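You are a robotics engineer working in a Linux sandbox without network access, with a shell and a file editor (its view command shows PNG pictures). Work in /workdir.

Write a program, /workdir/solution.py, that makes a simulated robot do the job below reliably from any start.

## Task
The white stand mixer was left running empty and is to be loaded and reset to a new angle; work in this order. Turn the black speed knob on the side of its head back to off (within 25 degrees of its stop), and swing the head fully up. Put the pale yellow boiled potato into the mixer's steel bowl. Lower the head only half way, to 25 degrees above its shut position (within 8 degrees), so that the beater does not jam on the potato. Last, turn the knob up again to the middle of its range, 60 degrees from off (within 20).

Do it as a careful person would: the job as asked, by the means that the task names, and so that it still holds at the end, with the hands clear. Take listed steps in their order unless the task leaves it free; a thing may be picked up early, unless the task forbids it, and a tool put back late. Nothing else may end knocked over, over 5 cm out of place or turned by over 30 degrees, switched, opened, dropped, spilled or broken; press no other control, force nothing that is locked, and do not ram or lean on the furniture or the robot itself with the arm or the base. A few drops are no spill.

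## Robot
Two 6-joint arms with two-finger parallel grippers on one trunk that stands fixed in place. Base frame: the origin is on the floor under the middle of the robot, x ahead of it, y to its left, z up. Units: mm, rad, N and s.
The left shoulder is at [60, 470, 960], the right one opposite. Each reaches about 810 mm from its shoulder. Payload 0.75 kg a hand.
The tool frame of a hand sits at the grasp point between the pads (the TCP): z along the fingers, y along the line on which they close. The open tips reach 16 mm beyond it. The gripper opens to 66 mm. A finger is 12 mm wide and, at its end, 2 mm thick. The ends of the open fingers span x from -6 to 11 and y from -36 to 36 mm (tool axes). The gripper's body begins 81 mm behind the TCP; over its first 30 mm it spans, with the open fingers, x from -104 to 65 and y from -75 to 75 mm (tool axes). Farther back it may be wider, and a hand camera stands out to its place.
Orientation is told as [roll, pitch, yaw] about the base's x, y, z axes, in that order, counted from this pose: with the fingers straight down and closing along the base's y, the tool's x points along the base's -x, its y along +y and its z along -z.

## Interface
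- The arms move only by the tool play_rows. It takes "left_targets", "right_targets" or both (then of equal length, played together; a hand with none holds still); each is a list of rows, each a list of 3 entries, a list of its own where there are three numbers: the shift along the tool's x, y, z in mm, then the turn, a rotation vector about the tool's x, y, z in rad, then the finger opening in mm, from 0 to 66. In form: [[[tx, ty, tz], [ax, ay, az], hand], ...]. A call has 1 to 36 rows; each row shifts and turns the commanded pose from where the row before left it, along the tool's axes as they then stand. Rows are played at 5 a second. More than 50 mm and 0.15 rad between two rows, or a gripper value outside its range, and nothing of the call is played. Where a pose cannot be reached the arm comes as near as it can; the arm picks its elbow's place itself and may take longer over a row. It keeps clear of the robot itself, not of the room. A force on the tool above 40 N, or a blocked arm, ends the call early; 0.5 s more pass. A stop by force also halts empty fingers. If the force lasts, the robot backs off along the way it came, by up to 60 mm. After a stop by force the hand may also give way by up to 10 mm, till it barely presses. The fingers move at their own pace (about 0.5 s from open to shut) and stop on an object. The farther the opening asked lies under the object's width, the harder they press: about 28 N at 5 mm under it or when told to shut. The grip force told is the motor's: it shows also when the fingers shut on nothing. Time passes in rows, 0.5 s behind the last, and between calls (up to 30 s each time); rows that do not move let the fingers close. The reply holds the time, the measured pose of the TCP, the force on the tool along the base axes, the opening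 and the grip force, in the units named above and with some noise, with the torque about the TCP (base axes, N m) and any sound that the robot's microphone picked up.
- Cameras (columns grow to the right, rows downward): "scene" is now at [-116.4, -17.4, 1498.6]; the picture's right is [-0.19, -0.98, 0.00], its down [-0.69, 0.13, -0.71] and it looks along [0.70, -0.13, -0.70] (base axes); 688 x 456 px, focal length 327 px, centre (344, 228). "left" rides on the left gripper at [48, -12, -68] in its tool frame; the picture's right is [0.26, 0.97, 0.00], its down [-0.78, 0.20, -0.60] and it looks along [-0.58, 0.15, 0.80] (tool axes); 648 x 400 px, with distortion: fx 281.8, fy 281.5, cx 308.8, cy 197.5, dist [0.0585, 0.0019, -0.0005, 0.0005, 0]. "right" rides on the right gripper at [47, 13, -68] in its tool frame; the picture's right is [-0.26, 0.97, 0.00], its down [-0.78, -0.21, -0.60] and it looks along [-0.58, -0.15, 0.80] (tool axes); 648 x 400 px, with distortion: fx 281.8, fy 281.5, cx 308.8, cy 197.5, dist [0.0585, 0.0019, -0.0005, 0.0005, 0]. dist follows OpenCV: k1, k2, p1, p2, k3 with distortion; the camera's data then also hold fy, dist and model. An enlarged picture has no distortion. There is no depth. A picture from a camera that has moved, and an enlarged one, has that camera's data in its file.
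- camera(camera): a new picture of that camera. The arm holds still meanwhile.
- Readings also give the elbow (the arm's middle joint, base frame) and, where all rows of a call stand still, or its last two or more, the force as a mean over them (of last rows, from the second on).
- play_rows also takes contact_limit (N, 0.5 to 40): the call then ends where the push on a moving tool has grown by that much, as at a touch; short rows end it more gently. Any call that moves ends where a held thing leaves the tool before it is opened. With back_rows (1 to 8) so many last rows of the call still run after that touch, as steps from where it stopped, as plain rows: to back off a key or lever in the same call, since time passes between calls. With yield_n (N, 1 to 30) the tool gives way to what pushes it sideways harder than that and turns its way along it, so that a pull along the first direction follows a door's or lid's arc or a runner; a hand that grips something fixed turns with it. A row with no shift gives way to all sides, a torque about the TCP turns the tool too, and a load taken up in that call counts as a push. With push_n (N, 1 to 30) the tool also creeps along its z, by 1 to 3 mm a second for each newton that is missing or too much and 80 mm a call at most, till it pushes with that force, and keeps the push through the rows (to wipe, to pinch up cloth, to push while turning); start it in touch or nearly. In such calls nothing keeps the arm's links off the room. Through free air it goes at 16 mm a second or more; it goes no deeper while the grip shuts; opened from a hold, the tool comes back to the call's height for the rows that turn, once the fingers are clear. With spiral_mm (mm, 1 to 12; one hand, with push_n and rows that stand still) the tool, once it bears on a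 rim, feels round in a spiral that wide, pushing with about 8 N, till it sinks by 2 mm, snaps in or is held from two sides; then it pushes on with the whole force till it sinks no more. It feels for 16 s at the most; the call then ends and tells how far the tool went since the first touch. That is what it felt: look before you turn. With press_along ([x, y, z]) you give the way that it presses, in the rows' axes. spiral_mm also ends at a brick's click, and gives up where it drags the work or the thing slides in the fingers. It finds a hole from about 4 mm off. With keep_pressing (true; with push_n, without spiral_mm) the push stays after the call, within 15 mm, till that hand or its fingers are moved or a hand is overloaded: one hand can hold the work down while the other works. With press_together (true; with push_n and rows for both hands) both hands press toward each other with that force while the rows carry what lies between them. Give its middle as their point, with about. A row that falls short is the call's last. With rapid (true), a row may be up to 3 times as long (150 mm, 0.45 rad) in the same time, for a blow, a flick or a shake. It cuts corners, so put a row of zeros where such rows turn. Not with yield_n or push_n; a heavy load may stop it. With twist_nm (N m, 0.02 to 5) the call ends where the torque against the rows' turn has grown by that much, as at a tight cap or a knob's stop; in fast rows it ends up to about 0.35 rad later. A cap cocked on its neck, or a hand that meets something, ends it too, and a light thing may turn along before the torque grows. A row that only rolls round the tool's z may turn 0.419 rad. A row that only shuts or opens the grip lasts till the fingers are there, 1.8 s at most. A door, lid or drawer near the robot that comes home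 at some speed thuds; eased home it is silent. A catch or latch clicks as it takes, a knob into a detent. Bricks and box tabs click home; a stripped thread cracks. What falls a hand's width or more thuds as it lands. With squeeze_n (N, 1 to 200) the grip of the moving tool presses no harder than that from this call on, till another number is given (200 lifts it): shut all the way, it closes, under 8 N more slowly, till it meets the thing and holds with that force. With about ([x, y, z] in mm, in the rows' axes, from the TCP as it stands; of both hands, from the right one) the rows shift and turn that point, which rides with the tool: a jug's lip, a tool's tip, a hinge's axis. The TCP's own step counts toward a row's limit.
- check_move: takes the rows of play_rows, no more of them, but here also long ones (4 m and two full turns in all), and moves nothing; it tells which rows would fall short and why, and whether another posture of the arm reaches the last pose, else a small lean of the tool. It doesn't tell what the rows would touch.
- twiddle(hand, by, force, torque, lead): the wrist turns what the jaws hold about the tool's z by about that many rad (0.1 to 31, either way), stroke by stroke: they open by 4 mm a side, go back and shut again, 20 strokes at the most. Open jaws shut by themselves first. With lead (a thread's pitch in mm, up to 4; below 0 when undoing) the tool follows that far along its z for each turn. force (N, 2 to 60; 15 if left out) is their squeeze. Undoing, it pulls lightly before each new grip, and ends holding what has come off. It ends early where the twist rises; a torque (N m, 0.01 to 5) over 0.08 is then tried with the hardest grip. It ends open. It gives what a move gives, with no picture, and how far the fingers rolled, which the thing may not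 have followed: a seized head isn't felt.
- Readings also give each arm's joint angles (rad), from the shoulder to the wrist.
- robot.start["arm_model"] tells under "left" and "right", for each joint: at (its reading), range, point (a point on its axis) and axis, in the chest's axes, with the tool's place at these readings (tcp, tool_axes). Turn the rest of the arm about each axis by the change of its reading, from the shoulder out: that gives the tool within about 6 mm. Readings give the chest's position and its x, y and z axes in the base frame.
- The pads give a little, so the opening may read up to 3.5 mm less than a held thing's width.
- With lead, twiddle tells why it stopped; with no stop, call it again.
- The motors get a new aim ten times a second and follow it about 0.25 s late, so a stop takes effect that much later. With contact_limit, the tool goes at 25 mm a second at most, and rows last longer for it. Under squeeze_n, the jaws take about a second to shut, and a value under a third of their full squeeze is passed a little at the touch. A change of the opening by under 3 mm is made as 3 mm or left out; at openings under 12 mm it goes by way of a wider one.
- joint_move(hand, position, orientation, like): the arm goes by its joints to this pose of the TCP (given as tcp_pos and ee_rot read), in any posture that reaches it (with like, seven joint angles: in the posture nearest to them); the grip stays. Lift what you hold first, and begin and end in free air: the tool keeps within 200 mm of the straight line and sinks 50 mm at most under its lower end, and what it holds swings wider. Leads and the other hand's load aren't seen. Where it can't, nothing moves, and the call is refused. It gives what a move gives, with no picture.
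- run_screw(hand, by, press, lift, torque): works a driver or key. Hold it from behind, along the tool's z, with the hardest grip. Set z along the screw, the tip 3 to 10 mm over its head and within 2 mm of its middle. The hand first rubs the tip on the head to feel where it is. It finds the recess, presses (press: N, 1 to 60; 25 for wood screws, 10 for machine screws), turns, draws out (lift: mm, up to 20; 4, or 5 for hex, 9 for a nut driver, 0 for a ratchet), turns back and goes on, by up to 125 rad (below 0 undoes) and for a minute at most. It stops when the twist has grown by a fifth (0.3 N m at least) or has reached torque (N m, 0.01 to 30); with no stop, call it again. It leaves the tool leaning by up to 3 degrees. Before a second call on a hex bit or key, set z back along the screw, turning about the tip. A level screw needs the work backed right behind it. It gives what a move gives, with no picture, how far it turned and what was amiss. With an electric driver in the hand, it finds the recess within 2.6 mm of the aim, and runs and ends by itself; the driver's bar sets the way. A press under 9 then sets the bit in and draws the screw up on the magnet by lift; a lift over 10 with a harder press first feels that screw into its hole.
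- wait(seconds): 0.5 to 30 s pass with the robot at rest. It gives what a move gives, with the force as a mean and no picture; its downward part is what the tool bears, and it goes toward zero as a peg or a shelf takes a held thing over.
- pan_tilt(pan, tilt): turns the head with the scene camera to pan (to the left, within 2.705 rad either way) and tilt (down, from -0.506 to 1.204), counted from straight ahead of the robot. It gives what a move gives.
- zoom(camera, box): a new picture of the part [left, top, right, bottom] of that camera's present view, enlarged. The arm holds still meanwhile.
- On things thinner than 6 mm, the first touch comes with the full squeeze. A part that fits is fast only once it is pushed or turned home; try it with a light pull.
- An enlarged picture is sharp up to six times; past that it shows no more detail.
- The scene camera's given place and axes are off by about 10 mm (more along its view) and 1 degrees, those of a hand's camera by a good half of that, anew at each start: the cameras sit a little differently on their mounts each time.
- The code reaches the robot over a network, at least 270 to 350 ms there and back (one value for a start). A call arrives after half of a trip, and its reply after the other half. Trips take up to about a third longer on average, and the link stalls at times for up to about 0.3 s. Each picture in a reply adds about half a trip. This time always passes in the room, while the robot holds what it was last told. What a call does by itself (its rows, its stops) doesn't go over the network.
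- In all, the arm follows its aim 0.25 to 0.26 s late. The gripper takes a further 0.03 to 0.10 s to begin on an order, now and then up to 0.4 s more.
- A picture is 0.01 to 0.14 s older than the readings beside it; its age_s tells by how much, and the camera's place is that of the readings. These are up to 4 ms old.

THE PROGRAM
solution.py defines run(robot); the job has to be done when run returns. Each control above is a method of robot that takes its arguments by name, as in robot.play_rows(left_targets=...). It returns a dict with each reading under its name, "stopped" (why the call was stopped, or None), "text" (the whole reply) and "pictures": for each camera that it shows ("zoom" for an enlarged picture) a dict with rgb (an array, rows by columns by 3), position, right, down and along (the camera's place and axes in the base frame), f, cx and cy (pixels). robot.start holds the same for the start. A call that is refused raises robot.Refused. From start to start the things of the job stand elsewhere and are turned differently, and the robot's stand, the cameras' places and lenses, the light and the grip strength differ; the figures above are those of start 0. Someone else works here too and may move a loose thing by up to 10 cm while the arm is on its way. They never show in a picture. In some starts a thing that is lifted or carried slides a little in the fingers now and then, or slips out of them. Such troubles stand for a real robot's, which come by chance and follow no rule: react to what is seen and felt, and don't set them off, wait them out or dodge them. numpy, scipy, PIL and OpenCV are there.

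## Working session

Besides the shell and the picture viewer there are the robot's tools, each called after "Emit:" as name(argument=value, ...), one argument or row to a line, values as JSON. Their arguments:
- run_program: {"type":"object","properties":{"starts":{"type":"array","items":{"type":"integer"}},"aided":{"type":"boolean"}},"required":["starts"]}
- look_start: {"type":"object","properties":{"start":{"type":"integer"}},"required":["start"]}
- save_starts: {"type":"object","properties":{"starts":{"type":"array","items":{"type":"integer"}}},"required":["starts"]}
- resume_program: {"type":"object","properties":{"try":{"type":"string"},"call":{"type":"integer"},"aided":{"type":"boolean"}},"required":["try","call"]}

Start 0 reads:
time: 0.0
left_tcp_pos: [300.3, 469.8, 1158.2]
left_ee_rot: [0.002, 0.007, 0.002]
left_ft_force: [-0.1, 0.7, 0.4]
left_wrist_torque: [-0.01, 0.04, 0.04]
left_finger_gap: 66.0
left_finger_force: 0.1
left_joint angles: [0.002, -0.337, 0.0, 1.585, -0.002, 1.901, 0.002]
left_elbow: [17.0, 469.9, 1263.0]
right_tcp_pos: [300.5, -469.7, 1158.8]
right_ee_rot: [0.002, 0.002, -0.003]
right_ft_force: [0.6, -0.1, -0.2]
right_wrist_torque: [0.01, 0.03, -0.04]
right_finger_gap: 66.0
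right_finger_force: 0.1
right_joint angles: [0.0, -0.337, 0.0, 1.583, 0.002, 1.899, 0.003]
right_elbow: [17.0, -470.2, 1263.2]
chest position: [-0.0, 0.1, 959.9]
chest axes: [[1.0, 0.0, 0.0], [0.0, 1.0, 0.0], [0.0, 0.0, 1.0]]
head pan, tilt: [-0.19, 0.782]
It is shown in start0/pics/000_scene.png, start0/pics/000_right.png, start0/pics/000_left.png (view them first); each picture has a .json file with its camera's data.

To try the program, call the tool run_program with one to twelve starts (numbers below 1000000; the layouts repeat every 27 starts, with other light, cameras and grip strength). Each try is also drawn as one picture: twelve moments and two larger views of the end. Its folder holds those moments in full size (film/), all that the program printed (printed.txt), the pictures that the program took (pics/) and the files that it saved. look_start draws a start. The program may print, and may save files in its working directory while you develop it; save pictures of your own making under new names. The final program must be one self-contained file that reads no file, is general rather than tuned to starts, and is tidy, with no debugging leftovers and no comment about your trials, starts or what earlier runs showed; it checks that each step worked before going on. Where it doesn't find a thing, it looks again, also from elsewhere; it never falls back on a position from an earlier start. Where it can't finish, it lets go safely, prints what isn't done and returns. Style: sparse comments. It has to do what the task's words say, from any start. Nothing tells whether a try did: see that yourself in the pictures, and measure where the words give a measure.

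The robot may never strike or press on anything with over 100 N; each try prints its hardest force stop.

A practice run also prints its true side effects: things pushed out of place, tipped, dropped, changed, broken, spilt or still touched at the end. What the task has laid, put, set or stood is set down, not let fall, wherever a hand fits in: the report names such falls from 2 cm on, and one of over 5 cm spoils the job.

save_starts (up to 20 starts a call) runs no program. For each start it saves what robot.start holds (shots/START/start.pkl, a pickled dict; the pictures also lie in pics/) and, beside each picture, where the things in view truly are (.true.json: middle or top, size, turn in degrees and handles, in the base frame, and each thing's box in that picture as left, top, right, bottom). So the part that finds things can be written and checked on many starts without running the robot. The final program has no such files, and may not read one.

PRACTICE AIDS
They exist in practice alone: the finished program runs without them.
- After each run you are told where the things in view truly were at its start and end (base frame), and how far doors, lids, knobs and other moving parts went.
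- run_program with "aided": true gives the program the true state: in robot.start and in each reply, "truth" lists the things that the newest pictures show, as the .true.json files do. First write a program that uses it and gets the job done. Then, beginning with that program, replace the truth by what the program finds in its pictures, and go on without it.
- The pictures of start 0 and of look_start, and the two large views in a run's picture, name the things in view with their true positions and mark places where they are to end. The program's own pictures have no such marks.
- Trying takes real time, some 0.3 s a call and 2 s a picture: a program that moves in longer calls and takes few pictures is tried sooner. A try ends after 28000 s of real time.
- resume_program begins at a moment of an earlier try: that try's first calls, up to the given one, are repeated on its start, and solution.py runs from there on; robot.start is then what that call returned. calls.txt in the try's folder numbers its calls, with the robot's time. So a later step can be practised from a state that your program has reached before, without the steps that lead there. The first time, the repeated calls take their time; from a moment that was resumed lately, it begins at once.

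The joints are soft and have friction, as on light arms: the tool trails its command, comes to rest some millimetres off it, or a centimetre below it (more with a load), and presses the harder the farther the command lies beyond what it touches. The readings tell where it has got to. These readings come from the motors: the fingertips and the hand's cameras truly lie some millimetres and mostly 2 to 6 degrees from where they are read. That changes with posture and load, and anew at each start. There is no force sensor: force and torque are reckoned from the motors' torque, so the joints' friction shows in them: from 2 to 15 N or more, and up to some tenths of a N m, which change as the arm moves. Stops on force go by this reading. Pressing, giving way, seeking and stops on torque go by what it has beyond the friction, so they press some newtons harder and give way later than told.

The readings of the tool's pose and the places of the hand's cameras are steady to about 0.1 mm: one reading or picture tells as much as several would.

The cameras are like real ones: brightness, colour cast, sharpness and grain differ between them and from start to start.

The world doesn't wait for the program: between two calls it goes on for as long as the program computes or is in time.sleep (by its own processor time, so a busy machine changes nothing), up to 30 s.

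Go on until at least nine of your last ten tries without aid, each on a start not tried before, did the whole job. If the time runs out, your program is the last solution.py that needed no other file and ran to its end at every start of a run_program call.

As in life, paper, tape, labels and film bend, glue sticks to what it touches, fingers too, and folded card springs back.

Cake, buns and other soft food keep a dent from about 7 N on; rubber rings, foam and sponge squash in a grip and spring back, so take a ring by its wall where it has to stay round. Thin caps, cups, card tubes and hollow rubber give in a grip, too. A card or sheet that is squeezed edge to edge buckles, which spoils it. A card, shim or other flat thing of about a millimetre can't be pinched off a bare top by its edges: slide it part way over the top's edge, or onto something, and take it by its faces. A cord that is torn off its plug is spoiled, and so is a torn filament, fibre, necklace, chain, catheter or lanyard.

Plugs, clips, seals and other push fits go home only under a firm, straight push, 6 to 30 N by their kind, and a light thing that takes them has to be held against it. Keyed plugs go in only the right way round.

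```bash
cd /workdir; ls -laR . | head -50; cat start0/pics/*.json; nproc; free -g; python3 -c "import cv2, scipy, numpy, PIL; print(cv2.__version__, scipy.__version__, numpy.__version__, PIL.__version__)"; pip list 2>/dev/null
```

```text
.:
total 16
drwxr-xr-x  4 agent agent 4096 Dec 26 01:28 .
drwxr-xr-x 22 root  root  4096 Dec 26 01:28 ..
drwxr-xr-x  2 agent agent 4096 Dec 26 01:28 pics
drwxr-xr-x  3 agent agent 4096 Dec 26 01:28 start0

./pics:
total 8
drwxr-xr-x 2 agent agent 4096 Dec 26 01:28 .
drwxr-xr-x 4 agent agent 4096 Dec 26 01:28 ..

./start0:
total 12
drwxr-xr-x 3 agent agent 4096 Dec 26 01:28 .
drwxr-xr-x 4 agent agent 4096 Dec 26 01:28 ..
drwxr-xr-x 2 agent agent 4096 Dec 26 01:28 pics

./start0/pics:
total 1080
drwxr-xr-x 2 agent agent   4096 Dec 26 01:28 .
drwxr-xr-x 3 agent agent   4096 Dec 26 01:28 ..
-rw-r--r-- 1 agent agent    274 Jan  1  1970 000_left.json
-rw-r--r-- 1 agent agent 290266 Jan  1  1970 000_left.png
-rw-r--r-- 1 agent agent    274 Jan  1  1970 000_right.json
-rw-r--r-- 1 agent agent 314822 Jan  1  1970 000_right.png
-rw-r--r-- 1 agent agent    198 Jan  1  1970 000_scene.json
-rw-r--r-- 1 agent agent 478211 Jan  1  1970 000_scene.png
{"position": [252.8, 456.5, 1225.6], "right": [-0.2584, 0.9661, 0.0043], "down": [0.7794, 0.2057, 0.5918], "along": [0.5708, 0.1562, -0.8061], "f": 281.8, "cx": 308.8, "cy": 197.5, "fy": 281.5, "dist": [0.0585, 0.0019, -0.0005, 0.0005, 0], "model": "radial", "age_s": 0.037}{"position": [253.3, -457.1, 1226.9], "right": [0.2583, 0.9661, 0.002], "down": [0.7767, -0.2089, 0.5942], "along": [0.5744, -0.152, -0.8044], "f": 281.8, "cx": 308.8, "cy": 197.5, "fy": 281.5, "dist": [0.0585, 0.0019, -0.0005, 0.0005, 0], "model": "radial", "age_s": 0.039}{"position": [-116.4, -17.4, 1498.6], "right": [-0.1885, -0.9821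, 0.0], "down": [-0.6922, 0.1328, -0.7094], "along": [0.6967, -0.1337, -0.7048], "f": 327.0, "cx": 344.0, "cy": 228.0, "age_s": 0.028}2
               total        used        free      shared  buff/cache   available
Mem:               3           0           3           0           0           3
Swap:              0           0           0
4.12.0 1.16.1 2.3.5 12.3.0
```

View /workdir/start0/pics/000_scene.png

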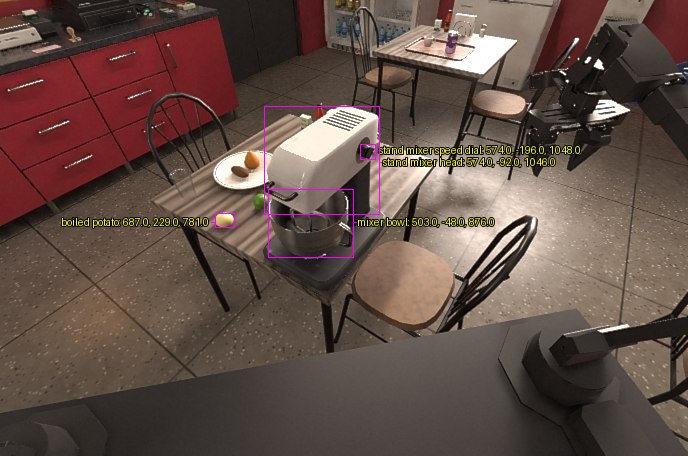

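View /workdir/start0/pics/000_right.png

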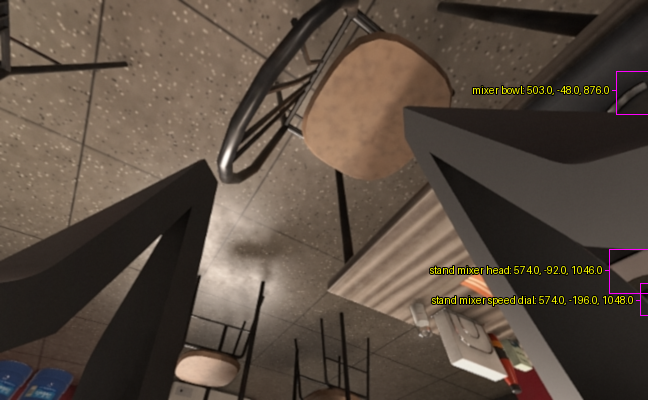

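View /workdir/start0/pics/000_left.png

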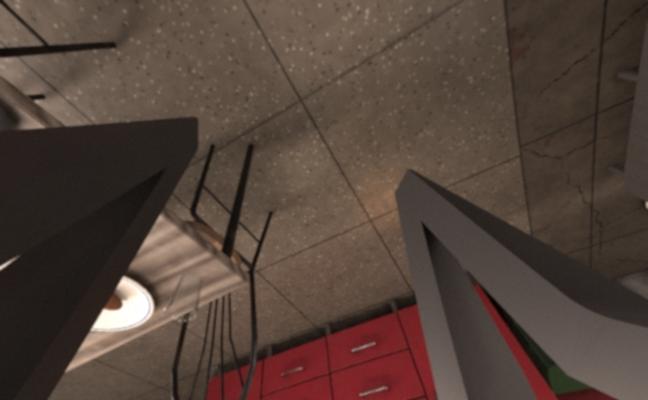

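Emit:
save_starts(
  starts=[0,1,2,3,4,5,6,7,8,9,10,11,12,13,14,15,16,17,18,19],
)

```text
shots/0: start.pkl, pics/000_scene.true.json, pics/000_right.true.json, pics/000_left.true.json
shots/1: start.pkl, pics/000_scene.true.json, pics/000_right.true.json, pics/000_left.true.json
shots/2: start.pkl, pics/000_scene.true.json, pics/000_right.true.json, pics/000_left.true.json
shots/3: start.pkl, pics/000_scene.true.json, pics/000_right.true.json, pics/000_left.true.json
shots/4: start.pkl, pics/000_scene.true.json, pics/000_right.true.json, pics/000_left.true.json
shots/5: start.pkl, pics/000_scene.true.json, pics/000_right.true.json, pics/000_left.true.json
shots/6: start.pkl, pics/000_scene.true.json, pics/000_right.true.json, pics/000_left.true.json
shots/7: start.pkl, pics/000_scene.true.json, pics/000_right.true.json, pics/000_left.true.json
shots/8: start.pkl, pics/000_scene.true.json, pics/000_right.true.json, pics/000_left.true.json
shots/9: start.pkl, pics/000_scene.true.json, pics/000_right.true.json, pics/000_left.true.json
shots/10: start.pkl, pics/000_scene.true.json, pics/000_right.true.json, pics/000_left.true.json
shots/11: start.pkl, pics/000_scene.true.json, pics/000_right.true.json, pics/000_left.true.json
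shots/12: start.pkl, pics/000_scene.true.json, pics/000_right.true.json, pics/000_left.true.json
shots/13: start.pkl, pics/000_scene.true.json, pics/000_right.true.json, pics/000_left.true.json
shots/14: start.pkl, pics/000_scene.true.json, pics/000_right.true.json, pics/000_left.true.json
shots/15: start.pkl, pics/000_scene.true.json, pics/000_right.true.json, pics/000_left.true.json
shots/16: start.pkl, pics/000_scene.true.json, pics/000_right.true.json, pics/000_left.true.json
shots/17: start.pkl, pics/000_scene.true.json, pics/000_right.true.json, pics/000_left.true.json
shots/18: start.pkl, pics/000_scene.true.json, pics/000_right.true.json, pics/000_left.true.json
shots/19: start.pkl, pics/000_scene.true.json, pics/000_right.true.json, pics/000_left.true.json
```

Emit:
save_starts(
  starts=[20,21,22,23,24,25,26,27,28,29,30,31,32,33,34,35,36,37,38,39],
)

```text
shots/20: start.pkl, pics/000_scene.true.json, pics/000_right.true.json, pics/000_left.true.json
shots/21: start.pkl, pics/000_scene.true.json, pics/000_right.true.json, pics/000_left.true.json
shots/22: start.pkl, pics/000_scene.true.json, pics/000_right.true.json, pics/000_left.true.json
shots/23: start.pkl, pics/000_scene.true.json, pics/000_right.true.json, pics/000_left.true.json
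shots/24: start.pkl, pics/000_scene.true.json, pics/000_right.true.json, pics/000_left.true.json
shots/25: start.pkl, pics/000_scene.true.json, pics/000_right.true.json, pics/000_left.true.json
shots/26: start.pkl, pics/000_scene.true.json, pics/000_right.true.json, pics/000_left.true.json
shots/27: start.pkl, pics/000_scene.true.json, pics/000_right.true.json, pics/000_left.true.json
shots/28: start.pkl, pics/000_scene.true.json, pics/000_right.true.json, pics/000_left.true.json
shots/29: start.pkl, pics/000_scene.true.json, pics/000_right.true.json, pics/000_left.true.json
shots/30: start.pkl, pics/000_scene.true.json, pics/000_right.true.json, pics/000_left.true.json
shots/31: start.pkl, pics/000_scene.true.json, pics/000_right.true.json, pics/000_left.true.json
shots/32: start.pkl, pics/000_scene.true.json, pics/000_right.true.json, pics/000_left.true.json
shots/33: start.pkl, pics/000_scene.true.json, pics/000_right.true.json, pics/000_left.true.json
shots/34: start.pkl, pics/000_scene.true.json, pics/000_right.true.json, pics/000_left.true.json
shots/35: start.pkl, pics/000_scene.true.json, pics/000_right.true.json, pics/000_left.true.json
shots/36: start.pkl, pics/000_scene.true.json, pics/000_right.true.json, pics/000_left.true.json
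shots/37: start.pkl, pics/000_scene.true.json, pics/000_right.true.json, pics/000_left.true.json
shots/38: start.pkl, pics/000_scene.true.json, pics/000_right.true.json, pics/000_left.true.json
shots/39: start.pkl, pics/000_scene.true.json, pics/000_right.true.json, pics/000_left.true.json
```

```bash
cd /workdir; cat shots/0/pics/000_scene.true.json; echo; python3 -c "
import pickle
d=pickle.load(open('shots/0/start.pkl','rb'))
for k,v in d.items():
    if k=='pictures':
        for c,p in v.items():
            print(c,{a:(b if a!='rgb' else b.shape) for a,b in p.items()})
    else: print(k,':',v)
"; ls shots/0/pics
```

```text
{"time_s": 0.0, "things": [{"name": "stand mixer speed dial", "centre": [574.0, -196.0, 1048.0], "handles": [[575.0, -195.0, 1048.0]], "moves": "turns", "axis": [0.71, 0.71, 0.0], "pivot": [582.0, -188.0, 1048.0], "now": 60.0, "shut_open": [0.0, 120.0], "box": [360, 144, 375, 159]}, {"name": "stand mixer head", "centre": [574.0, -92.0, 1046.0], "handles": [[448.0, 33.0, 1048.0]], "moves": "turns", "axis": [0.71, 0.71, 0.0], "pivot": [661.0, -180.0, 992.0], "now": -0.0, "shut_open": [0.0, 50.0], "box": [264, 106, 379, 214]}, {"name": "boiled potato", "centre": [687.0, 229.0, 781.0], "size": [50.0, 57.0, 43.0], "yaw": -178.0, "tilt": 0, "foot_top_z": [760.0, 803.0], "box": [215, 213, 234, 227]}, {"name": "mixer bowl", "centre": [503.0, -48.0, 876.0], "size": [237.0, 200.0, 150.0], "yaw": -135.0, "tilt": 0, "foot_top_z": [800.0, 951.0], "handles": [[424.0, -127.0, 900.0]], "box": [268, 189, 353, 257]}]}
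stopped : None
text : time: 0.0
left_tcp_pos: [300.3, 469.8, 1158.2]
left_ee_rot: [0.002, 0.007, 0.002]
left_ft_force: [-0.1, 0.7, 0.4]
left_wrist_torque: [-0.01, 0.04, 0.04]
left_finger_gap: 66.0
left_finger_force: 0.1
left_joint angles: [0.002, -0.337, 0.0, 1.585, -0.002, 1.901, 0.002]
left_elbow: [17.0, 469.9, 1263.0]
right_tcp_pos: [300.5, -469.7, 1158.8]
right_ee_rot: [0.002, 0.002, -0.003]
right_ft_force: [0.6, -0.1, -0.2]
right_wrist_torque: [0.01, 0.03, -0.04]
right_finger_gap: 66.0
right_finger_force: 0.1
right_joint angles: [0.0, -0.337, 0.0, 1.583, 0.002, 1.899, 0.003]
right_elbow: [17.0, -470.2, 1263.2]
chest position: [-0.0, 0.1, 959.9]
chest axes: [[1.0, 0.0, 0.0], [0.0, 1.0, 0.0], [0.0, 0.0, 1.0]]
head pan, tilt: [-0.19, 0.782]
time : 0.0
left_tcp_pos : [300.3, 469.8, 1158.2]
left_ee_rot : [0.002, 0.007, 0.002]
left_ft_force : [-0.1, 0.7, 0.4]
left_wrist_torque : [-0.01, 0.04, 0.04]
left_finger_gap : 66.0
left_finger_force : 0.1
left_joint angles : [0.002, -0.337, 0.0, 1.585, -0.002, 1.901, 0.002]
left_elbow : [17.0, 469.9, 1263.0]
right_tcp_pos : [300.5, -469.7, 1158.8]
right_ee_rot : [0.002, 0.002, -0.003]
right_ft_force : [0.6, -0.1, -0.2]
right_wrist_torque : [0.01, 0.03, -0.04]
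right_finger_gap : 66.0
right_finger_force : 0.1
right_joint angles : [0.0, -0.337, 0.0, 1.583, 0.002, 1.899, 0.003]
right_elbow : [17.0, -470.2, 1263.2]
chest position : [-0.0, 0.1, 959.9]
chest axes : [[1.0, 0.0, 0.0], [0.0, 1.0, 0.0], [0.0, 0.0, 1.0]]
head pan, tilt : [-0.19, 0.782]
scene {'position': array([-116.4,  -17.4, 1498.6]), 'right': array([-0.1885, -0.9821,  0.    ]), 'down': array([-0.6922,  0.1328, -0.7094]), 'along': array([ 0.6967, -0.1337, -0.7048]), 'f': 327.0, 'cx': 344.0, 'cy': 228.0, 'age_s': 0.028, 'rgb': (456, 688, 3)}
right {'position': array([ 253.3, -457.1, 1226.9]), 'right': array([0.2583, 0.9661, 0.002 ]), 'down': array([ 0.7767, -0.2089,  0.5942]), 'along': array([ 0.5744, -0.152 , -0.8044]), 'f': 281.8, 'cx': 308.8, 'cy': 197.5, 'fy': 281.5, 'dist': array([ 0.0585,  0.0019, -0.0005,  0.0005,  0.    ]), 'model': 'radial', 'age_s': 0.039, 'rgb': (400, 648, 3)}
left {'position': array([ 252.8,  456.5, 1225.6]), 'right': array([-0.2584,  0.9661,  0.0043]), 'down': array([0.7794, 0.2057, 0.5918]), 'along': array([ 0.5708,  0.1562, -0.8061]), 'f': 281.8, 'cx': 308.8, 'cy': 197.5, 'fy': 281.5, 'dist': array([ 0.0585,  0.0019, -0.0005,  0.0005,  0.    ]), 'model': 'radial', 'age_s': 0.037, 'rgb': (400, 648, 3)}
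arm_model : {'left': {'at': [0.00192, -0.33667, 0.0, 1.58476, -0.00175, 1.90119, 0.00175], 'range': [[-3.05433, 3.05433], [-1.81514, 1.22173], [0.0, 0.0], [0.03491, 3.10669], [-3.05433, 3.05433], [-1.8326, 2.19911], [-3.05433, 3.05433]], 'point': [[60.0, 470.0, -48.0], [60.0, 470.0, 0.0], [60.0, 470.0, 0.0], [17.1, 470.1, 302.8], [206.8, 469.7, 366.3], [301.6, 469.5, 398.0], [300.8, 469.7, 293.2]], 'axis': [[0.0, 0.0, -1.0], [0.002, 1.0, 0.0], [0.0, 0.0, 0.0], [0.002, 1.0, 0.0], [-0.9484, 0.0019, -0.3171], [0.0015, 1.0, 0.0016], [0.0077, -0.0016, 1.0]], 'slides': [False, False, False, False, False, False, False], 'tcp': [300.2, 469.8, 198.2], 'tool_axes': [[-1.0, -0.0011, 0.0069], [-0.0011, 1.0, 0.0016], [-0.0069, 0.0016, -1.0]]}, 'right': {'at': [-0.00052, -0.3372, 0.0, 1.58266, 0.00209, 1.89962, 0.00297], 'range': [[-3.05433, 3.05433], [-1.81514, 1.22173], [0.0, 0.0], [0.03491, 3.10669], [-3.05433, 3.05433], [-1.8326, 2.19911], [-3.05433, 3.05433]], 'point': [[60.0, -470.0, -48.1], [60.0, -470.0, 0.0], [60.0, -470.0, 0.0], [16.9, -470.0, 302.8], [206.5, -470.1, 366.7], [301.2, -470.1, 398.7], [300.8, -469.9, 294.0]], 'axis': [[0.0, 0.0, 1.0], [0.0004, 1.0, 0.0], [0.0, 0.0, 0.0], [0.0004, 1.0, 0.0], [0.9475, -0.0004, 0.3197], [-0.0002, 1.0, 0.002], [-0.0034, 0.002, -1.0]], 'slides': [False, False, False, False, False, False, False], 'tcp': [300.6, -469.7, 199.0], 'tool_axes': [[-1.0, 0.0036, 0.0026], [0.0036, 1.0, 0.002], [-0.0026, 0.002, -1.0]]}}
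000_left.json
000_left.png
000_left.true.json
000_right.json
000_right.png
000_right.true.json
000_scene.json
000_scene.png
000_scene.true.json
```

```bash
cd /workdir; mkdir -p tmp; python3 -c "
from PIL import Image, ImageDraw
for n in range(3):
    M=Image.new('RGB',(688*3,456*3))
    for i in range(9):
        s=n*9+i
        im=Image.open(f'shots/{s}/pics/000_scene.png').convert('RGB')
        ImageDraw.Draw(im).text((5,5),str(s),fill=(255,255,0))
        M.paste(im,((i%3)*688,(i//3)*456))
    M.save(f'tmp/m{n}.png')
"
```

```text
(no output)
```

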